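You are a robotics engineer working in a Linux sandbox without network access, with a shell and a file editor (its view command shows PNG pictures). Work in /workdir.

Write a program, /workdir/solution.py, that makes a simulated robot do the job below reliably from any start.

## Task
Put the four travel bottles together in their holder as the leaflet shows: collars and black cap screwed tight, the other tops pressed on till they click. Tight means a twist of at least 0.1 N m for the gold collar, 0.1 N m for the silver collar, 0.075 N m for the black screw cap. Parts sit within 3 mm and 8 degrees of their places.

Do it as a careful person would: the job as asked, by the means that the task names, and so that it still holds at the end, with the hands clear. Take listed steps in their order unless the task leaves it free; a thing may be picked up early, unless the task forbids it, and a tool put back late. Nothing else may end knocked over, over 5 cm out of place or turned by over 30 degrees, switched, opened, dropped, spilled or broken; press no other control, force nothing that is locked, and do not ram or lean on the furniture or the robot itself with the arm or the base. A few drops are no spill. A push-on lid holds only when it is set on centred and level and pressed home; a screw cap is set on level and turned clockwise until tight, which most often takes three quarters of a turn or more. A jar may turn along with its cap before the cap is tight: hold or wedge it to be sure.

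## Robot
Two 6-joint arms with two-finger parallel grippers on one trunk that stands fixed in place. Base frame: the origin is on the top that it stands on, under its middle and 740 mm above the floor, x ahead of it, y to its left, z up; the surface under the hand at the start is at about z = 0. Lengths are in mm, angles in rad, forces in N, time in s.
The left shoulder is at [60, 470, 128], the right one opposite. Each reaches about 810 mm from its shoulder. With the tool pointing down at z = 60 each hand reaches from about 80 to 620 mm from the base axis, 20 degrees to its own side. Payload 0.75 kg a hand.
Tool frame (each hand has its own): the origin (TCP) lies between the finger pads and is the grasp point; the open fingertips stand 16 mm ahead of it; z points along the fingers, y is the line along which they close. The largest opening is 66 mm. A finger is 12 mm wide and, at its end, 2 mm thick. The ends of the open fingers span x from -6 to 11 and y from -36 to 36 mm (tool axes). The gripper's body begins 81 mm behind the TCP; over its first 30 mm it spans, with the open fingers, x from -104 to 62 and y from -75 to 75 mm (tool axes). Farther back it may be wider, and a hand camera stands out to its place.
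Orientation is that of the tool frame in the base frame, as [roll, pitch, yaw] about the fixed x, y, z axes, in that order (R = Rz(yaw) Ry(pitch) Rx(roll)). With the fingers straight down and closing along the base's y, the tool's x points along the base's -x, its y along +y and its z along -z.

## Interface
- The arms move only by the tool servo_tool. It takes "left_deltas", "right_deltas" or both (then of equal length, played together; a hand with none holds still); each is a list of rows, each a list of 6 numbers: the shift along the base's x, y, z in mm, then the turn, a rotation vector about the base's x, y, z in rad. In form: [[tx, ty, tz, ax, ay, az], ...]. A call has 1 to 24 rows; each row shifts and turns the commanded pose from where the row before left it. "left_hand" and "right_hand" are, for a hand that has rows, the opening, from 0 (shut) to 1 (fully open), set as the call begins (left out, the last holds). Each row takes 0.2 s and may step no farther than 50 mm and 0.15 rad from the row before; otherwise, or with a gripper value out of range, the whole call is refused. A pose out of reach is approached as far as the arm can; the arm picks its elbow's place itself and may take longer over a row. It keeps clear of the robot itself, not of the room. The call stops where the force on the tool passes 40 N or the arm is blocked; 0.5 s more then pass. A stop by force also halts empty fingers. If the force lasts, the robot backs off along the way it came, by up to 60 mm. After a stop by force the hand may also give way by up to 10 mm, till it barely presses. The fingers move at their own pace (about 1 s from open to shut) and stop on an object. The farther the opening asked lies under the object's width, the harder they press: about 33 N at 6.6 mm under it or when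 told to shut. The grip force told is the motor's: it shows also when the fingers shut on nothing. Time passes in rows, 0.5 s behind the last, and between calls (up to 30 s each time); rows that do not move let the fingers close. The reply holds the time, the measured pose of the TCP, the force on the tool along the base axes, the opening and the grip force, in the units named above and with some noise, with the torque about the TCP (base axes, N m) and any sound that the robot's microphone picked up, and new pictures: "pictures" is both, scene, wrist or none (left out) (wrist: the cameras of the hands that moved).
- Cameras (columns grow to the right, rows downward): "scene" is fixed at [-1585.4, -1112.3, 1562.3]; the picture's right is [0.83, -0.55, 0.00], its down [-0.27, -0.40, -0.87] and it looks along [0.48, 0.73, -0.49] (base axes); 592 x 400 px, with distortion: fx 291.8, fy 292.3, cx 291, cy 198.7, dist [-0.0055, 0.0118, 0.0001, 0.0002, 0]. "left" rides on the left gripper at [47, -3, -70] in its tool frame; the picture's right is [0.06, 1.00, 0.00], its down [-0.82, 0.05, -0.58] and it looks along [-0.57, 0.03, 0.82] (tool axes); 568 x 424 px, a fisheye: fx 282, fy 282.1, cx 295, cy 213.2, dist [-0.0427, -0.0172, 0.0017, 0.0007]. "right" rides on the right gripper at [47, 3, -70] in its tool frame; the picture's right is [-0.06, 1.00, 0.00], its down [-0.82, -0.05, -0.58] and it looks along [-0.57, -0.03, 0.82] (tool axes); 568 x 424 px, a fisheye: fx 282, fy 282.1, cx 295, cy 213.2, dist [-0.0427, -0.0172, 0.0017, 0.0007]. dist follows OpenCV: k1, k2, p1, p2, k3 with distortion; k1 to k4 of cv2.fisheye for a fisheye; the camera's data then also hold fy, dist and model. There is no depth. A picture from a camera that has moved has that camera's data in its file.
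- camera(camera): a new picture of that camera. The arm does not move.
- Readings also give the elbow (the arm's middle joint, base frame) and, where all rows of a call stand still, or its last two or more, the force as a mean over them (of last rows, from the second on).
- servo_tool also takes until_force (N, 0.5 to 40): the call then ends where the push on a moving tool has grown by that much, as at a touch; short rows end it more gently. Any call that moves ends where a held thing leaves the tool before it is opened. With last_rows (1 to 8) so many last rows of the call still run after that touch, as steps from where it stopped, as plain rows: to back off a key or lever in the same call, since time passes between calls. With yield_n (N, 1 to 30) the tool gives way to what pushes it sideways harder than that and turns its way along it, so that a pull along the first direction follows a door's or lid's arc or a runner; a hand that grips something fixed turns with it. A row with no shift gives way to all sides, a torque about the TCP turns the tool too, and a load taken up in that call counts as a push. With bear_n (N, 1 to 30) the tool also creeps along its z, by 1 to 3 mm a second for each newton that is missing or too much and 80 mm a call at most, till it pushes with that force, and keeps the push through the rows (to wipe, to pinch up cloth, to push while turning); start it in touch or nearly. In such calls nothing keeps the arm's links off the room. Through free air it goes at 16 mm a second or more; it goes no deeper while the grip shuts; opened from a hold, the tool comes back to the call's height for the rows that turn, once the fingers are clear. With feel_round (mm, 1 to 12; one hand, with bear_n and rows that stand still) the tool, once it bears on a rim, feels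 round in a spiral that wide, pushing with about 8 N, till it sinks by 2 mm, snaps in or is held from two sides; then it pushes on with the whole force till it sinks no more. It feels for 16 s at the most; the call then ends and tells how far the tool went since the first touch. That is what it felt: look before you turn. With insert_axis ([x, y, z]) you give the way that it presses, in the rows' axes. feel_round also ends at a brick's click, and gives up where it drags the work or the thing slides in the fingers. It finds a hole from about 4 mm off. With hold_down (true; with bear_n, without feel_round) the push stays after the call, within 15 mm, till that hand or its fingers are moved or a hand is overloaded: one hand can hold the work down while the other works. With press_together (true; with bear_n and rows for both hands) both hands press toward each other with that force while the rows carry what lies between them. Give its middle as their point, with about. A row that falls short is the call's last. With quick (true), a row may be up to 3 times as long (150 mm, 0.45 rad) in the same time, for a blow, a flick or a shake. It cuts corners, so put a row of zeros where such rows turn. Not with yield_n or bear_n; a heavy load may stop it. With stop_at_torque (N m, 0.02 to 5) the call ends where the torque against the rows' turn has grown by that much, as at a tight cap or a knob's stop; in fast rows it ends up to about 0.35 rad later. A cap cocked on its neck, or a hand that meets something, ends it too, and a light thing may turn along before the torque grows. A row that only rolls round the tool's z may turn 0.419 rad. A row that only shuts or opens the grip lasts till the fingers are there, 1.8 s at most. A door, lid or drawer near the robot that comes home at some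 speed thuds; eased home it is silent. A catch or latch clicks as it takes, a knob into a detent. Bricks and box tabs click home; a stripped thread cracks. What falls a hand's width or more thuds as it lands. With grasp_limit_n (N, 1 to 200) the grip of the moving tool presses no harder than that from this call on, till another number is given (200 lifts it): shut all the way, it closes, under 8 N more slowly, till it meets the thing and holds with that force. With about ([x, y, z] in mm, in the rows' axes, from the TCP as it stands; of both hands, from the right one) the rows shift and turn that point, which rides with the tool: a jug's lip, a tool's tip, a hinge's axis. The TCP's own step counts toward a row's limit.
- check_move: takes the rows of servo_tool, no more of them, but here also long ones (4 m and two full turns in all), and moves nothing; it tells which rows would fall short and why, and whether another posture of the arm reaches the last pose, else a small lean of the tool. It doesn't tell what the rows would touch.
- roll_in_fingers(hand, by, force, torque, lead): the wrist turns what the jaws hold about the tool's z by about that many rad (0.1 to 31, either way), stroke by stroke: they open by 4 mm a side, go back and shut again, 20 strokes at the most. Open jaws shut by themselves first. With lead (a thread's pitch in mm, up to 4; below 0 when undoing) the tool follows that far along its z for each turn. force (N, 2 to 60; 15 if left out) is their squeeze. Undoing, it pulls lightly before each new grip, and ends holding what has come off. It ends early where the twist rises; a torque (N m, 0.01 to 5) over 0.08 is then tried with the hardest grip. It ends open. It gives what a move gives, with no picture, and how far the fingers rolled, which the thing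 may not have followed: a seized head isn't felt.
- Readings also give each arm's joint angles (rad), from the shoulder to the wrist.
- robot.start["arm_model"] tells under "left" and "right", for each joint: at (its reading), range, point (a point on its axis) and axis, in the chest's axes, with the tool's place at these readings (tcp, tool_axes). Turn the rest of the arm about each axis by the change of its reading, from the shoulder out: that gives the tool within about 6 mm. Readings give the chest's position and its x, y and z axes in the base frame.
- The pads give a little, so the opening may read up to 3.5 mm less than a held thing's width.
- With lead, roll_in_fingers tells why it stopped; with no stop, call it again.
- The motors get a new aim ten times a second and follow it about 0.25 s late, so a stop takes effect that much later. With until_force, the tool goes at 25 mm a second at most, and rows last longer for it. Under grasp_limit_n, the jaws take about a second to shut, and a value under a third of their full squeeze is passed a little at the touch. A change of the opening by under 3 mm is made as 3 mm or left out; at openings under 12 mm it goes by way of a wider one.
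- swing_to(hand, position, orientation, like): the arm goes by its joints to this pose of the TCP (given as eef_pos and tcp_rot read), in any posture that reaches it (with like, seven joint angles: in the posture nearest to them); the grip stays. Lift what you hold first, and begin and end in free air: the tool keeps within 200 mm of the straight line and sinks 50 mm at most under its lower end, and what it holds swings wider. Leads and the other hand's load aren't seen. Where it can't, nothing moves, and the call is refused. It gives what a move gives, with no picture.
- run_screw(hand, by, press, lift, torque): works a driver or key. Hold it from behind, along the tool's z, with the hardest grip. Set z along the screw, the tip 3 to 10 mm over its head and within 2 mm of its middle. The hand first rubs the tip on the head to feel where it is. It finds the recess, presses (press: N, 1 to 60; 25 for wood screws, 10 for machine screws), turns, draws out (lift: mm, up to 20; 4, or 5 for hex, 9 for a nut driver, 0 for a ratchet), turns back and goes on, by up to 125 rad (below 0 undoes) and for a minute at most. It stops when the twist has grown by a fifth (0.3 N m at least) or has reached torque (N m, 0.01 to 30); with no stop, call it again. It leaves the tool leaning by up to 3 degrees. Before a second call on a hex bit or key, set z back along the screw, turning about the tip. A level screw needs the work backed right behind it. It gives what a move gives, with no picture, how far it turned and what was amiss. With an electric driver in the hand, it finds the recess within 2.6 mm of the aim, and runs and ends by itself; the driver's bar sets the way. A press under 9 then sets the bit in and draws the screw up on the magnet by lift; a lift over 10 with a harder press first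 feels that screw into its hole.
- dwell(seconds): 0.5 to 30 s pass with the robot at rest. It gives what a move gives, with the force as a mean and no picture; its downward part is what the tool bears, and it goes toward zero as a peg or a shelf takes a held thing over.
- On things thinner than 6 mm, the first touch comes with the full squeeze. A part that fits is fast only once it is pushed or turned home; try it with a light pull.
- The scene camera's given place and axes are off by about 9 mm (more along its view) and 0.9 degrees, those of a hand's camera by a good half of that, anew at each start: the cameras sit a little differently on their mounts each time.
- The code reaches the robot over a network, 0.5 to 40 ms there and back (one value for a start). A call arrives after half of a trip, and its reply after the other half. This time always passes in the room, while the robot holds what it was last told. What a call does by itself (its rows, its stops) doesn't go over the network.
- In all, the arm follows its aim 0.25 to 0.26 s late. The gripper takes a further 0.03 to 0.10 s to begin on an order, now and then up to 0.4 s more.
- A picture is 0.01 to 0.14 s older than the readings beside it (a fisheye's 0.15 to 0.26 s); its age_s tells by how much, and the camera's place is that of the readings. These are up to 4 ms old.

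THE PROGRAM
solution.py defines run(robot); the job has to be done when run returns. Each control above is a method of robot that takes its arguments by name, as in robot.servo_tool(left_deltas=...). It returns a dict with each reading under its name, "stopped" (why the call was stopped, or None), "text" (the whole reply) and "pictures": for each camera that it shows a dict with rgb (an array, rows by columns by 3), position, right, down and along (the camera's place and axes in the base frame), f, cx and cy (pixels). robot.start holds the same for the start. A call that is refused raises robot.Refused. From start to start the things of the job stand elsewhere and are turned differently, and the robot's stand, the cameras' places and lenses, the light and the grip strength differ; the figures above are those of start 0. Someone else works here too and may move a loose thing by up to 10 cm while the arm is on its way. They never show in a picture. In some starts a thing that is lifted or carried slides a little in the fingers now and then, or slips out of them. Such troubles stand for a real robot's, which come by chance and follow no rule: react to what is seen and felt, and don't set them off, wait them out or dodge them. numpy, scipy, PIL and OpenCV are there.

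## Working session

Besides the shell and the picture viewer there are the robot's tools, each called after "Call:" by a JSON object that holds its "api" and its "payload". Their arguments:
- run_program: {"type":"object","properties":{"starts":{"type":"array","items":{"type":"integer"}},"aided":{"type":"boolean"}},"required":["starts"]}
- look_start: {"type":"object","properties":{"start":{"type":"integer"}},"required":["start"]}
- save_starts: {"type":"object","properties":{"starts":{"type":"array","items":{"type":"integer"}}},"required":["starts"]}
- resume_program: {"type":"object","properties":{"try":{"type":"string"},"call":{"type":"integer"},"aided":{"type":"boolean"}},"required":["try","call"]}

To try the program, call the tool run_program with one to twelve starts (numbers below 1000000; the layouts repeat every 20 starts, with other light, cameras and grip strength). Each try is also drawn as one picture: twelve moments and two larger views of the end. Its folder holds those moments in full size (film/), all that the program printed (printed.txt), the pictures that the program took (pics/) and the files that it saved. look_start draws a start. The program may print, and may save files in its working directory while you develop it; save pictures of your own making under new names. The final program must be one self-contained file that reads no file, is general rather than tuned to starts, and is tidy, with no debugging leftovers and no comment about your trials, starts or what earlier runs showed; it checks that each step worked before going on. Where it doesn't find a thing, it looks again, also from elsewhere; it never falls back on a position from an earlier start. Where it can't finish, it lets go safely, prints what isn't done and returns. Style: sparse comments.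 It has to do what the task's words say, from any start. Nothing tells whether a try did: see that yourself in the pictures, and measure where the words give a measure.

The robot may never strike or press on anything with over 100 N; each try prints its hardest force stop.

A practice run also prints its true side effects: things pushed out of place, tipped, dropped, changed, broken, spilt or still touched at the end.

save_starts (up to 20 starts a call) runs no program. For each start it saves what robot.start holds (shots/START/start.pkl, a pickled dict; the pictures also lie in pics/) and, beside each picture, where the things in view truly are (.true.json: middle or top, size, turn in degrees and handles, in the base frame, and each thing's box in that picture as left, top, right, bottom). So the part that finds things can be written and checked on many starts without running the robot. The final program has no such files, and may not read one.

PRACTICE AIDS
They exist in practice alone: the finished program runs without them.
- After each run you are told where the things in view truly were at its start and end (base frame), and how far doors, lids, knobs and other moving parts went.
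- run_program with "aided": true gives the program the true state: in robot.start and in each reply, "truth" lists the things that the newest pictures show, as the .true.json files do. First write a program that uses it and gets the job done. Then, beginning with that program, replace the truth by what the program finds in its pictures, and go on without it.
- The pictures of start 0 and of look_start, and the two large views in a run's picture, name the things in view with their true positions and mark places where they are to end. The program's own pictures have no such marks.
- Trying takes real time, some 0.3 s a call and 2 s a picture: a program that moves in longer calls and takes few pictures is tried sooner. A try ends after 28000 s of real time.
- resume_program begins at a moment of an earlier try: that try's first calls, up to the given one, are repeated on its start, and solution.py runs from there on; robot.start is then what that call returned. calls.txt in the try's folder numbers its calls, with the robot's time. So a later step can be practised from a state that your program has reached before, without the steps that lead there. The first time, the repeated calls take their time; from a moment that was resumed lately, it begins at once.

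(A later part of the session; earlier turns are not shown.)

```bash
cd /workdir && cat src/d_search.py src/d_sight.py src/f_room.py
```

```text
# ---------------------------------------------------------------- finding things

CELL = 3.
GRID = np.dstack(np.meshgrid(np.arange(-45, 720, CELL), np.arange(-600, 600, CELL), indexing='ij')).astype(np.float32)


def main_look(shape):
    return LOOK_NAMES[int(np.median(shape.edges[:, 14]))]


class Search:
    """Lays the views over one another on a level plane, leaving out what known things cover."""

    def __init__(self, scene, views):
        self.scene, self.views = scene, views
        self.cameras = [scene.camera(view)[0] for view in views]
        self.rays = {view.h: view.lens.rays(3) for view in views}
        self.free = []
        for view in views:
            self.free.append(np.ones(self.rays[view.h].shape[:2], np.uint8))
            for shape, T in scene.others(view):
                self.cover(len(self.free) - 1, shape, T)

    def cover(self, i, shape, T):
        rays = self.rays[self.views[i].h]
        self.free[i] &= np.isinf(crossings(shape, T, rays.reshape(-1, 3), 3.)).reshape(rays.shape[:2])

    def exclude(self, body):
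        for i, camera in enumerate(self.cameras):
            self.cover(i, body.shape, inv(camera) @ body.T)

    def layers(self, z):
        for view, camera, free in zip(self.views, self.cameras, self.free):
            into = inv(camera).astype(np.float32)
            P = GRID @ into[:3, :2].T + (into[:3, 2] * np.float32(z) + into[:3, 3])
            uv = view.lens.project(P)
            weight = view.lens.shows(uv) * sample(free, uv / 3, cv2.INTER_NEAREST) * (norm(P) / 300) ** -3
            yield to_hsv(sample(view.rgb, uv) / view.grey), weight

    def evidence(self, z, look, rule=None):
        """How much each cell looks like `look`, and how well it is seen."""
        total, seen = 0, 0
        for hsv, weight in self.layers(z):
            like = likeness(hsv, LOOKS[look])
            if rule:
                like = like * rule(hsv[..., 2], like * weight)
            total, seen = total + like * weight, seen + weight
        return total / (seen + .02), seen / (seen + .05)

    def fixture(self, body, scales=(1.,)):
        """The best match of the body's plan view: score, pose, scale."""
        z, look, rectangles = PLANS[body.name]
        like, seen = self.evidence(z, look, brightest if look == 'wood' else lambda v, _: ramp(v, 1.05, 1.2))
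        field, best = ((2 * like - 1) * seen).astype(np.float32), (-np.inf,)
        x, y = np.meshgrid(np.arange(-70, 71, CELL), np.arange(-240, 241, CELL), indexing='ij')
        for yaw in np.arange(-10, 11, 2) * DEG:
            for scale in scales:
                u, v = (x * math.cos(yaw) + y * math.sin(yaw)) / scale, (y * math.cos(yaw) - x * math.sin(yaw)) / scale
                plan = np.zeros(x.shape, np.float32)
                for cx, cy, hx, hy, weight in rectangles:
                    plan[(abs(u - cx) < hx) & (abs(v - cy) < hy)] = weight
                score = cv2.filter2D(field, -1, plan / abs(plan).sum(), borderType=cv2.BORDER_CONSTANT)
                if score.max() > best[0]:
                    spot = GRID[np.unravel_index(score.argmax(), score.shape)]
                    best = score.max(), pose(rz(yaw), [*spot, 0]), scale
        return best

    def spots(self, part, z, size):
        """Places that look like the part, the likeliest first."""
        look = main_look(part.shape)
        rules = {'white': lambda v, _: ramp(against_ground(v), 1.03, 1.12),
                 'silver': lambda v, _: ramp(abs(against_ground(v) - 1), .1, .25)}
        like = self.evidence(z, look, rules.get(look))[0].astype(np.float32)
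        near, far = (cv2.GaussianBlur(like, (0, 0), k * size / CELL) for k in (.3, 1.))
        score = near - far
        peaks = np.argwhere((score == cv2.dilate(score, np.ones((7, 7)))) & (score > .06))
        return sorted(((score[i, j], GRID[i, j]) for i, j in peaks), key=lambda p: -p[0])


def brightest(v, weight):
    strong = weight > .1 * weight.max()
    return ramp(v / np.percentile(v[strong], 80), .65, .8) if strong.any() else 0


def against_ground(v):
    return v * 128 / np.maximum(cv2.medianBlur(np.clip(v * 128, 0, 255).astype(np.uint8), 19), 1)
UPRIGHT, LYING, INVERTED = 0, 90, 180
CAPS = 'blue cap', 'black screw cap'
ROLLING = *CAPS, 'red bulb', 'roller ball'


class Part(Body):
    """Its origin is the middle of its lower end, and its z points to its upper end."""

    def __init__(self, name, shape, stance):
        super().__init__(name, shape)
        self.usual, self.square = stance, name in POCKETS
        self.height, self.width = shape.high[2], 2 * shape.high[0]
        self.foot = 2 * shape.corners[shape.corners[:, 2] < .5, 0].max()
        self.twists = []
        self.lose(None)

    def lose(self, T):
        self.last = None if T is None else apply(T, self.shape.centre)
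        self.T, self.hand, self.on, self.fast, self.sure, self.tries = None, None, None, False, False, 0

    @property
    def stance(self):
        return UPRIGHT if self.T[2, 2] > .75 else INVERTED if self.T[2, 2] < -.75 else LYING

    @property
    def middle(self):
        return apply(self.T, self.shape.centre)

    def resting(self, stance, spot, yaw):
        R = rz(yaw) @ ry(stance * DEG)
        return pose(R, np.r_[spot - (R @ self.shape.centre)[:2], -(self.shape.corners @ R[2]).min()])

    def doubt(self, T, shift, turn, about=None):
        """Covariance of the pose, from deviations about the part's middle or another point."""
        A = carry_over(T[:3, 3] - (apply(T, self.shape.centre) if about is None else about))
        return A @ spread(shift, turn) @ A.T

    def guesses(self, stance, spot):
        yaws = range(0, 360, 30) if stance == LYING else range(0, 90, 18) if self.square else [0]
        for yaw in yaws:
            T = self.resting(stance, spot, yaw * DEG)
            yield T, self.doubt(T, (4, 4, .2), (.2, .2, 12 * (len(yaws) > 1)))


class Sight:
    """Finds things in the pictures and keeps the scene up to date."""

    def __init__(self, link):
        self.holder, self.rack, self.leaflet = Body('holder', HOLDER), Body('rack', RACK), Body('leaflet', LEAFLET)
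        self.parts = {name: Part(name, shape, LYING if name in ROLLING else UPRIGHT) for name, shape in SHAPES.items()}
        self.scene = Scene(link, [self.holder, self.rack, self.leaflet, *self.parts.values()])

    def track(self, view, body, image=None, leeway=None, least=.55):
        """Takes the body's place in this picture into the scene. It may have moved by `leeway` since last seen."""
        scene, image = self.scene, view.image() if image is None else image
        fit, moved = scene.fit(view, image, body), False
        if leeway is not None and fit.count and fit.quality < .85:
            loose = scene.fit(view, image, body, leeway)
            if loose.count > .7 * fit.count and loose.quality > fit.quality + .15:
                fit, moved = loose, True
        fit.taken = fit.count >= 12 and fit.quality > least and fit.surprise < 40
        if fit.taken:
            fit.moved = leeway is not None and (moved or scene.mismatch(view, body, fit) > 22)
            if fit.moved:
                scene.loosen(body, leeway)
            scene.absorb(view, body, fit)
        return fit

    def tell_ends(self, view, part):
        """Turns the lying part end for end if the view says so."""
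        scene, image, scores = self.scene, view.image(), []
        poses = part.T, pose(p=part.middle) @ pose(rz(math.pi)) @ pose(p=-part.middle) @ part.T
        for part.T in poses:
            fit = scene.fit(view, image, part, self.leeway_ends(part))
            rim = part.shape.edges[fit.rows, 13] == RIM if fit.count else np.zeros(0, bool)
            scores.append(fit.quality if part.name not in CAPS else fit.found[rim].mean() if rim.sum() > 12 else .42)
        part.T = poses[0]
        if scores[1] > scores[0] + .1 * (part.name not in CAPS):
            scene.put(part, poses[1], self.leeway_ends(part))
            self.track(view, part, image)

    def leeway_ends(self, part):
        return part.doubt(part.T, (2, 2, .2), (0, 0, 3))

    def calibrate(self, views):
        """Finds the holder, and from it each arm's errors. False unless both cameras have seen it well."""
        scene, holder, found = self.scene, self.holder, []
        for view in views:
            search = Search(scene, [view])
            score, T, scale = search.fixture(holder, (.92, 1, 1.08))
            if score > .4:
                camera = search.cameras[0]
                T = shifted(T, (camera[:3, 3] - T[:3, 3] - 26 * UP) * (1 - 1 / scale))
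                fit = Fit(view.lens, view.image(), HOLDER, inv(camera) @ T, spread(5, 3), scene.others(view))
                if fit.quality > .65 and fit.count > 120:
                    found.append((view, fit, (camera @ fit.T)[:2, 3]))
        spot = np.median([f[2] for f in found] or [(0, 0)], 0)
        found = [f for f in found if norm(f[2] - spot) < 90]
        if any(sum(f[0].h == h for f in found) < 2 for h in HANDS):
            return False
        scene.put(holder, pose(p=[*spot, 0]), spread((50, 50, 0), (0, 0, 5)))
        for h in HANDS:
            for view in [v for v in views if v.h == h][:3]:
                self.track(view, scene.jaws[h])
        prior = scene.P.copy()
        for view, fit, _ in found:
            soft = np.linalg.inv(np.eye(6) + fit.information @ spread(1, 1.5))
            fit.information, fit.pull = soft @ fit.information, soft @ fit.pull
            scene.absorb(view, holder, fit)
        for _ in range(2):
            fits = [(view, scene.fit(view, view.image(), holder, spread(1, .3))) for view in views]
            scene.P = prior.copy()
            for view, fit in fits:
                if fit.quality > .6 and fit.count > 60:
                    scene.absorb(view, holder, fit)
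        return True

    def find_fixtures(self, views):
        scene = self.scene
        search = Search(scene, views)
        score, T, _ = search.fixture(self.rack)
        if score < .3:
            return False
        scene.put(self.rack, T, spread((4, 4, 0), (0, 0, 2)))
        if sum(self.track(view, self.rack).taken for view in self.nearest(views, T[:3, 3], 8)) < 2:
            self.rack.T = None
            return False
        search.exclude(self.rack)
        score, T, _ = search.fixture(self.leaflet)
        if score > .3:
            scene.put(self.leaflet, T, spread(0, 0))
        return True

    def nearest(self, views, point, n):
        ranked = []
        for view in views:
            P = apply(inv(self.scene.camera(view)[0]), point)
            hidden = any(crossings(shape, T, P[None], 2.)[0] < .6 for shape, T in self.scene.others(view))
            if view.lens.shows(view.lens.project(P), 15) and not hidden:
                ranked.append((norm(P) / unit(P)[2] ** .5, view))
        return [view for _, view in sorted(ranked, key=lambda r: r[0])[:n]]

    def try_spot(self, part, views, stances, spot):
        """How well the part fits there in the best of its poses; the scene is left with that pose."""
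        scene, views = self.scene, self.nearest(views, np.r_[spot, 10], 4)
        if not views:
            return 0.
        images, memo, ranked = [view.image() for view in views], scene.memo(), []
        for stance in stances:
            for T, noise in part.guesses(stance, spot):
                scene.put(part, T, noise)
                fit = scene.fit(views[0], images[0], part)
                ranked.append((fit.count and fit.quality + .3 * fit.filled - .002 * fit.surprise, T, noise))
        best = 0., scene.memo()
        for _, T, noise in sorted(ranked, key=lambda r: -r[0])[:3]:
            scene.restore(memo)
            scene.put(part, T, noise)
            fits = [self.track(view, part, image, least=.4) for view, image in zip(views, images)]
            score = sum(f.count ** .5 * f.quality * ramp(f.filled, .2, .6) * math.exp(-f.surprise / 100)
                        for f in fits if f.count) / (1 + sum(f.count ** .5 for f in fits))
            if score > best[0]:
                best = score, scene.memo()
        scene.restore(best[1])
        return best[0]

    def find(self, part, search, stances):
        scene, best = self.scene, (.45, None)
        memo = scene.memo()
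        for stance in stances:
            z = (part.width if stance == LYING else part.height) / 2
            spots = search.spots(part, z, part.width)
            for strength, spot in spots[:4]:
                if strength < .35 * spots[0][0]:
                    break
                score = self.try_spot(part, search.views, [stance], spot)
                if score > best[0]:
                    best = score, scene.memo()
                scene.restore(memo)
        part.score = best[0]
        if best[1]:
            scene.restore(best[1])
            search.exclude(part)
        return part.T is not None
# ---------------------------------------------------------------- keeping clear

def finger_points():
    depth, points = (-16, 36, 52, 80), []
    for z in (16, 12, 8, 3, -3, -10, -18, -27, -36, -46, -56, -68):
        x0, x1, y0, y1 = (np.interp(-z, depth, v) for v in
                          ((-6, -22, -26, -24), (10, 21, 26, 24), (0, 5, 7, 7), (2.5, 24, 27, 27)))
        points += [(x, y, z) for x in np.linspace(x0, x1, 3 if z > -15 else 4) for y in (y0, y1)]
    return np.array(points)


def skin(shape, spacing):
    points = []
    for solid in shape.solids:
        low, high = solid.corners.min(0), solid.corners.max(0)
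        grid = np.stack(np.meshgrid(*[np.linspace(a, b, int((b - a) / spacing) + 2) for a, b in zip(low, high)]), -1)
        points.append(grid[((grid == low) | (grid == high)).any(-1)])
    return np.vstack(points)


FINGER_POINTS, WRIST_POINTS = finger_points(), skin(WRIST_PARTS, 24)
STANDING = [(Shape(turned(None, (0, 55), (900, 55), n=12)), np.eye(4))] + [
    (Shape(turned(None, (0, 100), (25, 100), n=12), turned(None, (25, 65), (170, 65), n=12)),
     pose(p=shoulder(h) * [1, 1, 0])) for h in HANDS]


def distance_to(points, shapes, limit):
    """Each point's distance to the nearest of the placed shapes, where that is under `limit`."""
    nearest, low, high = np.full(len(points), float(limit)), points.min(0) - limit, points.max(0) + limit
    for shape, T in shapes:
        centre, half = apply(T, shape.centre), abs(T[:3, :3]) @ (shape.high - shape.centre)
        if (centre + half > low).all() and (centre - half < high).all():
            near = np.nonzero((abs(points - centre) < half + limit).all(1))[0]
            if len(near):
                nearest[near] = np.minimum(nearest[near], shape.distance((points[near] - T[:3, 3]) @ T[:3, :3]))
    return nearest


class Room:
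    """How far a hand keeps from everything else."""

    def __init__(self, scene):
        self.scene, self.unknown = scene, []

    def shapes(self, skip=()):
        return STANDING + self.unknown + [(b.shape, b.T) for b in self.scene.bodies
                                          if b.T is not None and not b.hand and b not in skip]

    def gap(self, tool, opening, skip=(), load=None, floor=0., limit=20.):
        """The least clearance of the hand, and of its load (a shape and its pose in the tool), in mm."""
        fingers = FINGER_POINTS + [0, opening / 2, 0]
        near = np.vstack([fingers, fingers * [1, -1, 1]] + ([apply(load[1], load[0].corners[::2])] if load else []))
        near, far = apply(tool, near), apply(tool, WRIST_POINTS)
        points, room = np.vstack([near, far]), np.r_[np.zeros(len(near)), np.full(len(far), 6.)]
        return min((distance_to(points, self.shapes(skip), limit + 6) - room).min(), limit,
                   near[:, 2].min() + floor, far[:, 2].min() - 6)

    def arm_gap(self, h, q):
        _, joints, _ = chain(h, q)
        points = joints[2] + np.linspace(0, 1, 9)[:, None] * (joints[3] - joints[2])
        return min(distance_to(points, self.shapes()[len(STANDING):], 70).min(), points[:, 2].min()) - 45
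```

```bash
cd /workdir && cat src/e_arm.py src/g_hand.py src/h_desk.py
```

```text
# ---------------------------------------------------------------- driving soft joints with friction

STIFFNESS = np.array([43., 265., 227., 10.4, 37., 10.4])
JITTER = np.array([2, 3, 4, 2.5, 3.5, 3.5]) / 1000
TICK = .00153


class Link:
    """The robot and its latest readings."""

    def __init__(self, robot):
        self.robot, self.reply, self.heard = robot, robot.start, ''

    def call(self, control, **arguments):
        self.reply = getattr(self.robot, control)(**arguments)
        self.heard += ' '.join(line for line in self.reply['text'].splitlines() if line.startswith('heard'))
        return self.reply

    def joints(self, h):
        return np.delete(np.array(self.reply[h + '_joint angles'], float), 2)

    def opening(self, h):
        return self.reply[h + '_opening']


def paced(length, top):
    """Shares of the way after each row: a brisk start and a gentle arrival, so that no joint overshoots."""
    start, end = (.3, .6), (.04, .12, .25, .45, .7)
    for n in range(1, 999):
        steps = np.full(n, top)
        steps[:2] = np.minimum(steps[:2], start[:n])
        steps[::-1][:5] = np.minimum(steps[::-1][:5], end[:n])
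        if steps.sum() >= length:
            break
    return np.cumsum(steps) / steps.sum()


def in_rows(twist):
    return np.maximum(norm(twist[..., :3]) / 48, norm(twist[..., 3:]) / .145)


class Arm:
    """Joint-space control. The aim leads each joint by its sag and by its frictional play, both learnt on the way."""
    COMMAND, PLAY, SAG, REST = slice(0, 6), slice(6, 12), slice(12, 18), slice(18, 24)

    def __init__(self, link, h):
        self.link, self.h = link, h
        self.x = np.r_[np.zeros(6), 4.5, 11, 8.5, 2.5, 2.5, 4.5, 0, 3, 2.2, 20, 15, 0, np.zeros(6)] / 1000
        self.P = np.diag(np.r_[np.zeros(6), 1.5, 3, 3, 1.5, 1.5, 1.5, 0, .7, 1, 10, 12, 0, np.full(6, 2)] ** 2) / 1e6
        self.forget_aim()

    @property
    def q(self):
        return self.link.joints(self.h)

    @property
    def play(self):
        return np.maximum(self.x[self.PLAY], .001)

    def sag(self, q):
        return self.x[self.SAG] * gravity_load(self.h, q) + self.x[self.REST]

    @property
    def lead(self):
        return self.aim - self.q + self.sag(self.q)

    def forget_aim(self):
        self.aim = self.q - self.sag(self.q)
        self.P[:6], self.P[:, :6] = 0, 0
        self.P[:6, :6] = spread(5, 1)

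    def send(self, aims, still=1, opening=None, pictures='none', **options):
        """Plays the aims as rows; false if the robot broke off."""
        rows, last = [], fk(self.h, self.aim)
        for aim in aims:
            T = fk(self.h, aim)
            step = twist_to(last, T)
            n = int(in_rows(step) / 1.02) + 1
            rows += [(step / n).tolist()] * n
            last, self.aim = T, aim
        rows += [[0.] * 6] * still
        if opening is not None:
            options[self.h + '_hand'] = min(1., opening / STROKE)
        for k in range(0, len(rows), 24):
            reply = self.link.call('servo_tool', **{self.h + '_deltas': rows[k:k + 24]}, **options,
                                   pictures=pictures if k + 24 >= len(rows) else 'none')
            if reply['stopped'] or 'as far as the arm can' in reply['text']:
                self.forget_aim()
                return False
        return True

    def follow(self, path, free=True, **options):
        """Takes the joints through `path`; `free` tells that nothing is touched on the way."""
        start, play = self.q, self.play
        lead, turned, aims = np.zeros(6), start, []
        for q in path:
            going = abs(q - turned) > .6 * TICK
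            lead = np.where(going, np.sign(q - turned) * play, lead)
            turned = np.where(going, q, turned)
            aims.append(q - self.sag(q) + lead)
        if not self.send(aims, **options):
            return False
        if free:
            self.learn(self.q - start, lead)
        return True

    def learn(self, moved, lead):
        kept = math.exp(-norm(moved) / .5 - .03)
        self.x[self.REST] *= kept
        self.P[self.REST] *= kept
        self.P[:, self.REST] *= kept
        self.P[self.REST, self.REST] += np.eye(6) * (1 - kept ** 2) * .002 ** 2
        slid = (abs(moved) > 1.5 * TICK) & (moved * lead > 0)
        side = np.sign(np.where(slid, lead, self.lead))
        mixed = np.eye(6)
        mixed[3:, 3:] = fk(self.h, self.aim)[:3, :3]
        rates = np.linalg.solve(jacobian(self.h, self.aim), mixed)
        H = np.c_[rates, -np.diag(side), np.diag(gravity_load(self.h, self.q)), np.eye(6)]
        sigma = np.hypot(JITTER, .3 * self.play * ramp(norm(moved), .03, .3))
        sigma[~slid & (abs(self.lead) < self.play + JITTER)] = 1
        gain = self.P @ H.T @ np.linalg.inv(H @ self.P @ H.T + np.diag(sigma ** 2))
        step = gain @ (side * self.play - self.lead)
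        self.P -= gain @ H @ self.P
        self.x[6:] += step[6:]
        self.aim = self.aim + rates @ step[:6]

    def run(self, postures, speed=1., **options):
        """Follows the line through the postures at `speed` times the longest row."""
        postures = np.array([self.q, *postures])
        poses = [fk(self.h, q) for q in postures]
        way = np.cumsum([0] + [in_rows(twist_to(a, b)) + 1e-6 for a, b in zip(poses, poses[1:])])
        at = paced(way[-1], speed) * way[-1]
        return self.follow(np.array([np.interp(at, way, column) for column in postures.T]).T, **options)
# ---------------------------------------------------------------- one hand

PAD = np.array([0, 0, 10.])


class Trouble(Exception):
    pass


class Lost(Trouble):
    def __init__(self, part):
        super().__init__('not where it was')
        self.part = part


def between(a, b, step=.04):
    n = int(abs(b - a).max() / step) + 1
    return [a + (b - a) * k / n for k in range(1, n + 1)]


class Hand:
    """Moves in the scene's true coordinates."""

    def __init__(self, link, h, sight, room):
        self.link, self.h, self.sight, self.scene, self.room = link, h, sight, sight.scene, room
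        self.arm = Arm(link, h)

    @property
    def tool(self):
        return self.scene.tool(self.h)[0]

    @property
    def opening(self):
        return self.link.opening(self.h)

    @property
    def held(self):
        return next((b for b in self.scene.bodies if b.hand == self.h and b.T is not None), None)

    def gap_at(self, q, opening):
        load = self.held and (self.held.shape, self.held.T)
        return min(self.room.gap(self.scene.tool(self.h, q)[0], opening, load=load), self.room.arm_gap(self.h, q))

    def raised(self, q, by):
        """The posture that much higher, drawn in toward the shoulder as far as need be."""
        T = fk(self.h, q)
        inward = unit((shoulder(self.h) - T[:3, 3]) * [1, 1, 0])
        for back in (0, 25, 50, 80, -40, 120) if by else ():
            higher = ik(self.h, shifted(T, by * UP + back * inward))
            if slack(higher) > 0:
                return higher
        return q

    def route(self, goal, opening):
        start, best = self.arm.q, (-np.inf, None)
        ends = [(fk(self.h, q)[:3, 3], .6 * self.gap_at(q, opening)) for q in (start, goal)]
        for z, via in [(z, via) for via in (False, True) for z in (0, 110, 160, 210, 270, 330)]:
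            a, b = (self.raised(q, max(0, z - p[2])) for q, (p, _) in zip((start, goal), ends))
            middle = (a + b) / 2
            corners = [start, a, self.raised(np.r_[middle[0], -.3, 1.7, 0, 1.5, middle[5]], 0) if via else middle, b, goal]
            path = [q for u, v in zip(corners, corners[1:]) for q in between(u, v)]
            spare = 1.
            for q in path:
                here = fk(self.h, q)[:3, 3]
                wanted = min([16] + [gap + .15 * norm(here - p) for p, gap in ends])
                spare = min(spare, self.gap_at(q, opening) - wanted)
                if spare < min(best[0], 0):
                    break
            if spare > best[0]:
                best = spare, path
            if spare >= 0:
                break
        if best[0] < -10:
            raise Trouble('no clear way')
        return best[1]

    def travel(self, goal, opening=None, look=False):
        """Takes the joints to `goal` through free air."""
        path = self.route(goal, max(self.opening, opening or 0))
        if not self.arm.run(path, .75 if self.held else .95, opening=opening, pictures='wrist' if look else 'none'):
            raise Trouble('stopped on the way')

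    def line_to(self, goal):
        start = self.tool
        twist = twist_to(start, goal)
        n = int(max(norm(twist[:3]) / 8, norm(twist[3:]) / .05)) + 1
        path = [self.scene.joints_for(self.h, nudged(start, twist * k / n)) for k in range(1, n + 1)]
        if any(q is None for q in path):
            raise Trouble('out of reach')
        return path

    def move(self, goal, speed=.35, look=False, **options):
        return self.arm.run(self.line_to(goal), speed, pictures='wrist' if look else 'none', **options)

    def rise(self, by, **options):
        return self.move(shifted(self.tool, by * UP), **options)

    def miss(self, goal, point):
        """The twist from the tool's pose to `goal`, about a point that rides with the tool."""
        return twist_to(self.tool @ pose(p=point), goal @ pose(p=point))

    def ease(self, goal, point=PAD, speed=.15, look=False, **options):
        """A short move. The waist follows small steps poorly, so it keeps still where the wrist can stand in."""
        path = self.line_to(goal)
        J = carry_over(goal[:3, :3] @ point) @ jacobian(self.h, path[-1])
        weights = np.array([1, 1, 1, 20, 20, 20])
        step = np.r_[1, np.linalg.lstsq(J[:, 1:] * weights[:, None], -J[:, 0] * weights, rcond=None)[0]]
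        if norm((J @ step)[3:]) * abs(path[-1][0] - self.arm.q[0]) < DEG:
            path = [q + step * (self.arm.q[0] - q[0]) for q in path]
        return self.arm.run(path, speed, pictures='wrist' if look else 'none', **options)

    def settle(self, goal, point=PAD, within=1., height=1.2, tries=6):
        for _ in range(tries):
            miss = self.miss(goal, point)
            if norm(miss[:2]) < within and abs(miss[2]) < height and norm(miss[3:]) < 1.6 * DEG:
                break
            self.ease(goal, point)

    def push(self, force, rows=4, roll=0., **options):
        """Leads the joints by as much as it takes to bear down with that force, rolling the tool meanwhile."""
        arm = self.arm
        q = arm.q + [0, 0, 0, 0, 0, SIDE[self.h] * roll]
        lead = jacobian(self.h, q)[2] * -force / 1000 / STIFFNESS
        aim = q - arm.sag(q) + lead + np.clip(2 * lead, -arm.play, arm.play)
        return arm.send([arm.aim + (aim - arm.aim) * k / rows for k in range(1, rows + 1)], **options)

    def view(self):
        """The picture that came with the last move, or a new one."""
        pictures = self.link.reply.get('pictures', {})
        picture = pictures.pop(self.h, None) or self.link.robot.camera(camera=self.h)['pictures'][self.h]
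        return self.scene.view(self.h, picture)

    def grip(self, opening, rows=3):
        self.arm.send([], rows, opening)
# ---------------------------------------------------------------- looking round with both hands

# Tool stations for the right hand (mirrored for the left): x, y, z, heading, tilt.
STATIONS = [(250, -110, 230, 25, 0), (300, -20, 210, 55, 15), (170, -60, 200, 0, 20), (400, -130, 220, 10, 0),
            (470, -300, 220, 0, 10), (400, -430, 220, -15, 0), (260, -380, 220, 0, -5), (140, -240, 220, 20, -12)]
PARKED = (250, -480, 260, 0, 0)


def station(h, x, y, z, heading, tilt):
    return ik(h, pose(tool_axes(SIDE[h] * heading * DEG, tilt * DEG), [x, SIDE[h] * y, z]))


def strain(q):
    """How awkward a posture is."""
    return 3 * ramp(slack(q), .25, 0) ** 2 + .25 * q[3] ** 2 + .04 * q[5] ** 2 + ramp(q[4], .7, .15)


class Desk:
    """Both hands. Only one works at a time, while the other is parked."""

    def __init__(self, robot):
        self.link = Link(robot)
        self.sight = Sight(self.link)
        self.scene, self.parts = self.sight.scene, self.sight.parts
        self.room = Room(self.scene)
        self.hands = {h: Hand(self.link, h, self.sight, self.room) for h in HANDS}
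        self.active = 'left'

    def use(self, h):
        if h != self.active:
            self.hands[self.active].travel(station(self.active, *PARKED), STROKE)
            self.active = h
        return self.hands[h]

    def survey(self):
        views = []
        for h in (OTHER[self.active], self.active):
            hand = self.use(h)
            for place in STATIONS:
                hand.travel(station(h, *place), STROKE, look=True)
                views.append(hand.view())
        return views

    def look_at(self, point, headings, distance=130., slopes=(35, 50, 20)):
        """Takes a camera that far from the point, looking along one of the headings; None if neither can get there."""
        best = np.inf, None, None
        for h in HANDS:
            for heading in headings:
                for k, slope in enumerate(slopes):
                    for aside in (0, -20, 20):
                        sightline = tool_axes(heading, slope * DEG)[:, 2]
                        R = tool_axes(heading + aside * DEG, (slope - 25) * DEG)
                        tool = pose(R, point - distance * sightline - R @ self.scene.mount(h)[:3, 3])
                        q = ik(h, tool)
                        if slack(q) > .05:
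                            cost = strain(q) + .4 * k + .3 * abs(aside) / 20 + .7 * (h != self.active)
                            q = self.scene.joints_for(h, tool) if cost < best[0] else None
                            if q is not None and self.hands[h].gap_at(q, STROKE) > 12:
                                best = cost, h, q
        if best[1]:
            hand = self.use(best[1])
            hand.travel(best[2], STROKE, look=True)
            return hand.view()
```

```bash
cd /workdir && cat build.py dev/harness.py dev/m_job.py dev/lg.py; ls dev
```

```text
import sys, glob
src = '\n\n'.join(open(f).read() for f in sorted(glob.glob('/workdir/src/*.py')))
open('/workdir/dev/lib.py', 'w').write(src)
if len(sys.argv) > 1:
    src += '\n\n' + open('/workdir/dev/harness.py').read() + '\n\n' + open(sys.argv[1]).read()
open('/workdir/solution.py', 'w').write(src)
import pickle as _pk, sys as _sys, time as _time, traceback as _tb
np.set_printoptions(precision=2, suppress=True, linewidth=220)
REC = None
class Rec:
    def __init__(s, robot):
        global REC; REC = s
        s._r = robot; s.touched = set(); s.start = robot.start; s.Refused = robot.Refused; s.f = open('calls.pkl', 'wb'); s.n = 0; s.truth = {}; s.last = robot.start; s.g = open('looks.pkl', 'wb'); s.ctl = open('ctl.txt', 'w', buffering=1)
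        _pk.dump(('start', {}, robot.start), s.f)
        for t in robot.start.get('truth') or []: s.truth[t['name']] = t
    def __getattr__(s, name):
        def call(**k):
            r = getattr(s._r, name)(**k); s.n += 1
            _pk.dump((name, k, r), s.f); s.f.flush()
            for t in r.get('truth') or []:
                o = s.truth.get(t['name']); s.truth[t['name']] = t
                if o and t['name'] not in s.touched and norm(np.array(o['centre']) - t['centre']) > 4: print('   MOVED', s.n, t['name'], o['centre'], t['centre'], o['yaw'], t['yaw'], t['tilt'])
            if 'time_s' in r: s.last = r
            if r.get('stopped'): print('   STOP', s.n, name, r['stopped'])
            for l in r.get('text', '').splitlines():
                if not l.startswith(('stop', 'time_s', 'left_', 'right_', 'chest', 'left joints', 'right joints')) and name != 'camera' and l.strip(): print('   TEXT', s.n, l[:300])
            return r
        return call
def log(*a): print(f'[{REC.n} {REC.last["time_s"]:.0f}s]', *a)
_follow = Arm.follow
def _f(s, path, free=True, **o):
    q0 = s.q; ok = _follow(s, path, free, **o)
    print(REC.n, s.h[0], len(path), int(free), 'mv', ((path[-1]-q0)*1e3).round().astype(int), 'err', ((s.q-path[-1])*1e3).round().astype(int), 'mm', twist_to(fk(s.h,path[-1]),fk(s.h,s.q))[:3].round(1), 'lead', (s.lead*1e3).round().astype(int), 'play', (s.play*1e3).round(1), file=REC.ctl)
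    return ok
Arm.follow = _f
_view = Scene.view
def _v(s, h, p):
    v = _view(s, h, p); v.idx = REC.n; return v
Scene.view = _v
def note(scene, view, tag=''):
    _pk.dump((view.idx, view.h, tag, scene.x.copy(), dict(scene.seen_from), [(b.T, b.hand) for b in scene.bodies]), REC.g); REC.g.flush()
def harness(main):
    def run(robot):
        out = _sys.stdout; _sys.stdout = open('out.txt', 'w', buffering=1); t = _time.process_time()
        try: main(Rec(robot))
        except Exception: _tb.print_exc(file=_sys.stdout); print(_tb.format_exc()[-600:], file=out)
        print('cpu', _time.process_time() - t); _sys.stdout = out
    return run
def dev_setup(d):
    """survey, then truth-assisted spots"""
    V = d.survey(); sg, sc = d.sight, d.scene; tr = REC.truth
    log('cal', sg.calibrate(V), sg.find_fixtures(V))
    if sg.rack.T is None:
        sc.put(sg.rack, pose(p=[tr['spray pump']['centre'][0], tr['spray pump']['centre'][1]-67.5+3, 0]), spread((5,5,0),(0,0,1.5)))
        print([round(sg.track(v, sg.rack, least=.4).quality,2) for v in sg.nearest(V, sg.rack.T[:3,3], 8)])
    if sg.leaflet.T is None: sc.put(sg.leaflet, pose(p=[tr['bottle leaflet']['centre'][0]-96.5, tr['bottle leaflet']['centre'][1], 0]), spread(0,0))
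    d.room.unknown = [(Shape(box((-25,25),(-200,200),(0,130))), pose(p=[sg.rack.T[0,3]+320, -480, 0])), (Shape(box((700,800),(-900,900),(0,900))), np.eye(4))]
    for n, y in HOLES.items(): sc.put_on(d.parts[n], sg.rack, pose(p=[0, y, {'spray pump':8,'pipette':12,'glass stopper':28}[n]]), spread((1,1,.3),(1,1,0)))
    off = apply(sg.rack.T, [0,67.5,0])[:2] - tr['spray pump']['centre'][:2]
    for n, p in d.parts.items():
        if n in HOLES: continue
        if n not in tr: print('no truth', n); continue
        s = sg.try_spot(p, V, [p.usual], np.array(tr[n]['centre'][:2]) + off*.7)
        print('   %-16s %.2f' % (n, s), None if p.T is None else p.middle - tr[n]['centre'])
    return V
def tr(n):
    t = REC.truth.get(n); return t and '(%g %g z%g yaw%g tilt%g)' % (*t['centre'][:2], t['foot_top_z'][0], t['yaw'], t['tilt'])
def ft(hand):
    r = hand.link.reply; return 'F%s M%s op %.1f %.0fN' % (np.round(r.get(hand.h + '_mean force', r[hand.h + '_ft_force'])).astype(int), np.array(r[hand.h + '_moment']), hand.opening, r[hand.h + '_finger_force'])

_pih = Scene.put_in_hand
def _p(s, b, h, n): REC.touched.add(b.name); return _pih(s, b, h, n)
Scene.put_in_hand = _p
def wrap(cls, name, before=None, after=None):
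    f = getattr(cls, name)
    def g(s, *a, **k):
        if before: before(s, *a)
        r = f(s, *a, **k)
        if after: after(s, r, *a)
        return r
    setattr(cls, name, g)
def key(step, g): return [k for k, v in step.grips.items() if v is g][0]
def est(d, p):
    T = d.scene.placed(p)[0]; return '[%.0f %.0f z%.0f tilt%.0f]' % (*apply(T, p.shape.centre)[:2], T[2, 3], np.degrees(np.arccos(np.clip(T[2, 2], -1, 1))))
def a_observe(d, r, view, *focus):
    note(d.scene, view, ','.join(p.name for p in focus))
    if focus and not all(r): log('    unseen', [p.name for p, k in zip(focus, r) if not k], [tr(p.name) for p, k in zip(focus, r) if not k])
    for p in focus:
        if p.hand:
            w = p.T[:3, 3] + d.grip.at * p.T[:3, 2] - (d.grip.T[:3, 3] + d.grip.at * d.grip.T[:3, 2]); a = np.degrees(norm(cross(p.T[:3, 2], d.grip.T[:3, 2])))
            t = REC.truth.get(p.name); T = d.scene.placed(p)[0]; e = np.degrees(np.arccos(np.clip(T[2, 2], -1, 1)))
            if norm(w) > 2.5 or a > 4 or abs(e - t['tilt']) > 3.5: log('    in hand off', w.round(1), '%.0fdeg' % a, est(d, p), tr(p.name))
def a_peck(d, r, step, hand, goal, gate, ahead, across):
    m = hand.miss(goal(0), PAD)
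    if not r: log('   peck', gate, (ahead, across), 'z %.1f' % -m[2], ft(hand), tr(step.name), tr(step.bottle))
def a_leave(d, r, step, hand):
    p = d.parts[step.name]; log('  left', 'FAST' if p.fast else '', apply(inv(d.target(step)), p.T[:3, 3]).round(1), tr(step.name), tr(step.bottle))
def a_stroke(d, r, step, hand, tw):
    log('  stroke', r, len(tw), 'med %.2f' % np.median(tw), 'max %.2f' % max(tw[:-2] or [0]), np.array(tw[-5:]), ft(hand))
wrap(Job, 'observe', after=a_observe); wrap(Job, 'peck', after=a_peck); wrap(Job, 'leave', after=a_leave); wrap(Job, 'stroke', after=a_stroke)
wrap(Job, 'take', before=lambda d, st, h, g, sp: log(st.name, 'take', h, key(st, g), est(d, d.parts[st.name]), tr(st.name)))
wrap(Job, 'set_down', after=lambda d, r, p, hand, T: log('  set down', est(d, p), tr(p.name)))
wrap(Job, 'press', after=lambda d, r, hand: log('  press', r, ft(hand)))
wrap(Job, 'recover', before=lambda d, t: log('TROUBLE', repr(t), ft(d.hands[d.active])))
wrap(Job, 'seek', after=lambda d, r, p: log('  found', p.name, '%.2f' % p.score, est(d, p), tr(p.name)))
wrap(Job, 'check_end', before=lambda d, p: log('  end?', p.T[:2, 2]), after=lambda d, r, p: log('  end:', p.T[:2, 2]))
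def main(robot):
    d = Job(robot); V = dev_setup(d)
    for n in HOLES: d.parts[n].on = d.sight.rack
    for step in STEPS:
        if not d.carry_out(step):
            log('FAILED', step.name); break
    else: log('ALL DONE')
    d.use(OTHER[d.active])
run = harness(main)
"""lg.py run [from] [to] [all]: compact log"""
import sys,re
run=sys.argv[1]; a=int(sys.argv[2]) if len(sys.argv)>2 else 0; b=int(sys.argv[3]) if len(sys.argv)>3 else 9999; full=len(sys.argv)>4
n=0; last=None; rep=0
for l in open(f'/workdir/runs/{run}/out.txt'):
    l=l.rstrip(); m=re.match(r'\[(\d+) \d+s\]|\s+(?:MOVED|STOP|TEXT) (\d+)',l)
    if m: n=int(m.group(1) or m.group(2))
    if not a<=n<=b or 'perfume' in l or re.match(r'   [a-z]',l): continue
    if not full and 'unseen' in l: continue
    kind=re.sub(r'[-\d.\s]+','',l)[:14]
    rep=rep+1 if kind==last else 0; last=kind
    if rep>1 and not full: continue
    l=re.sub(r' \d+s\]',']',l); l=re.sub(r' M\[[^\]]*\]','',l) if not full else l
    print(re.sub(r'\s+',' ',l).replace('servo_tool stopped ','').replace('; the commanded pose is now the measured one','').replace(' (the readings are from after the stop)','')[:170])
__pycache__
ba.py
ex.py
fake.py
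geo.py
harness.py
hold0.py
hold1.py
kin1.py
kin2.py
kin3.py
lg.py
lib.py
m_exp1.py
m_exp2.py
m_inspect.py
m_job.py
m_stair.py
m_survey.py
plot.py
rp.py
sheet.py
show.py
```

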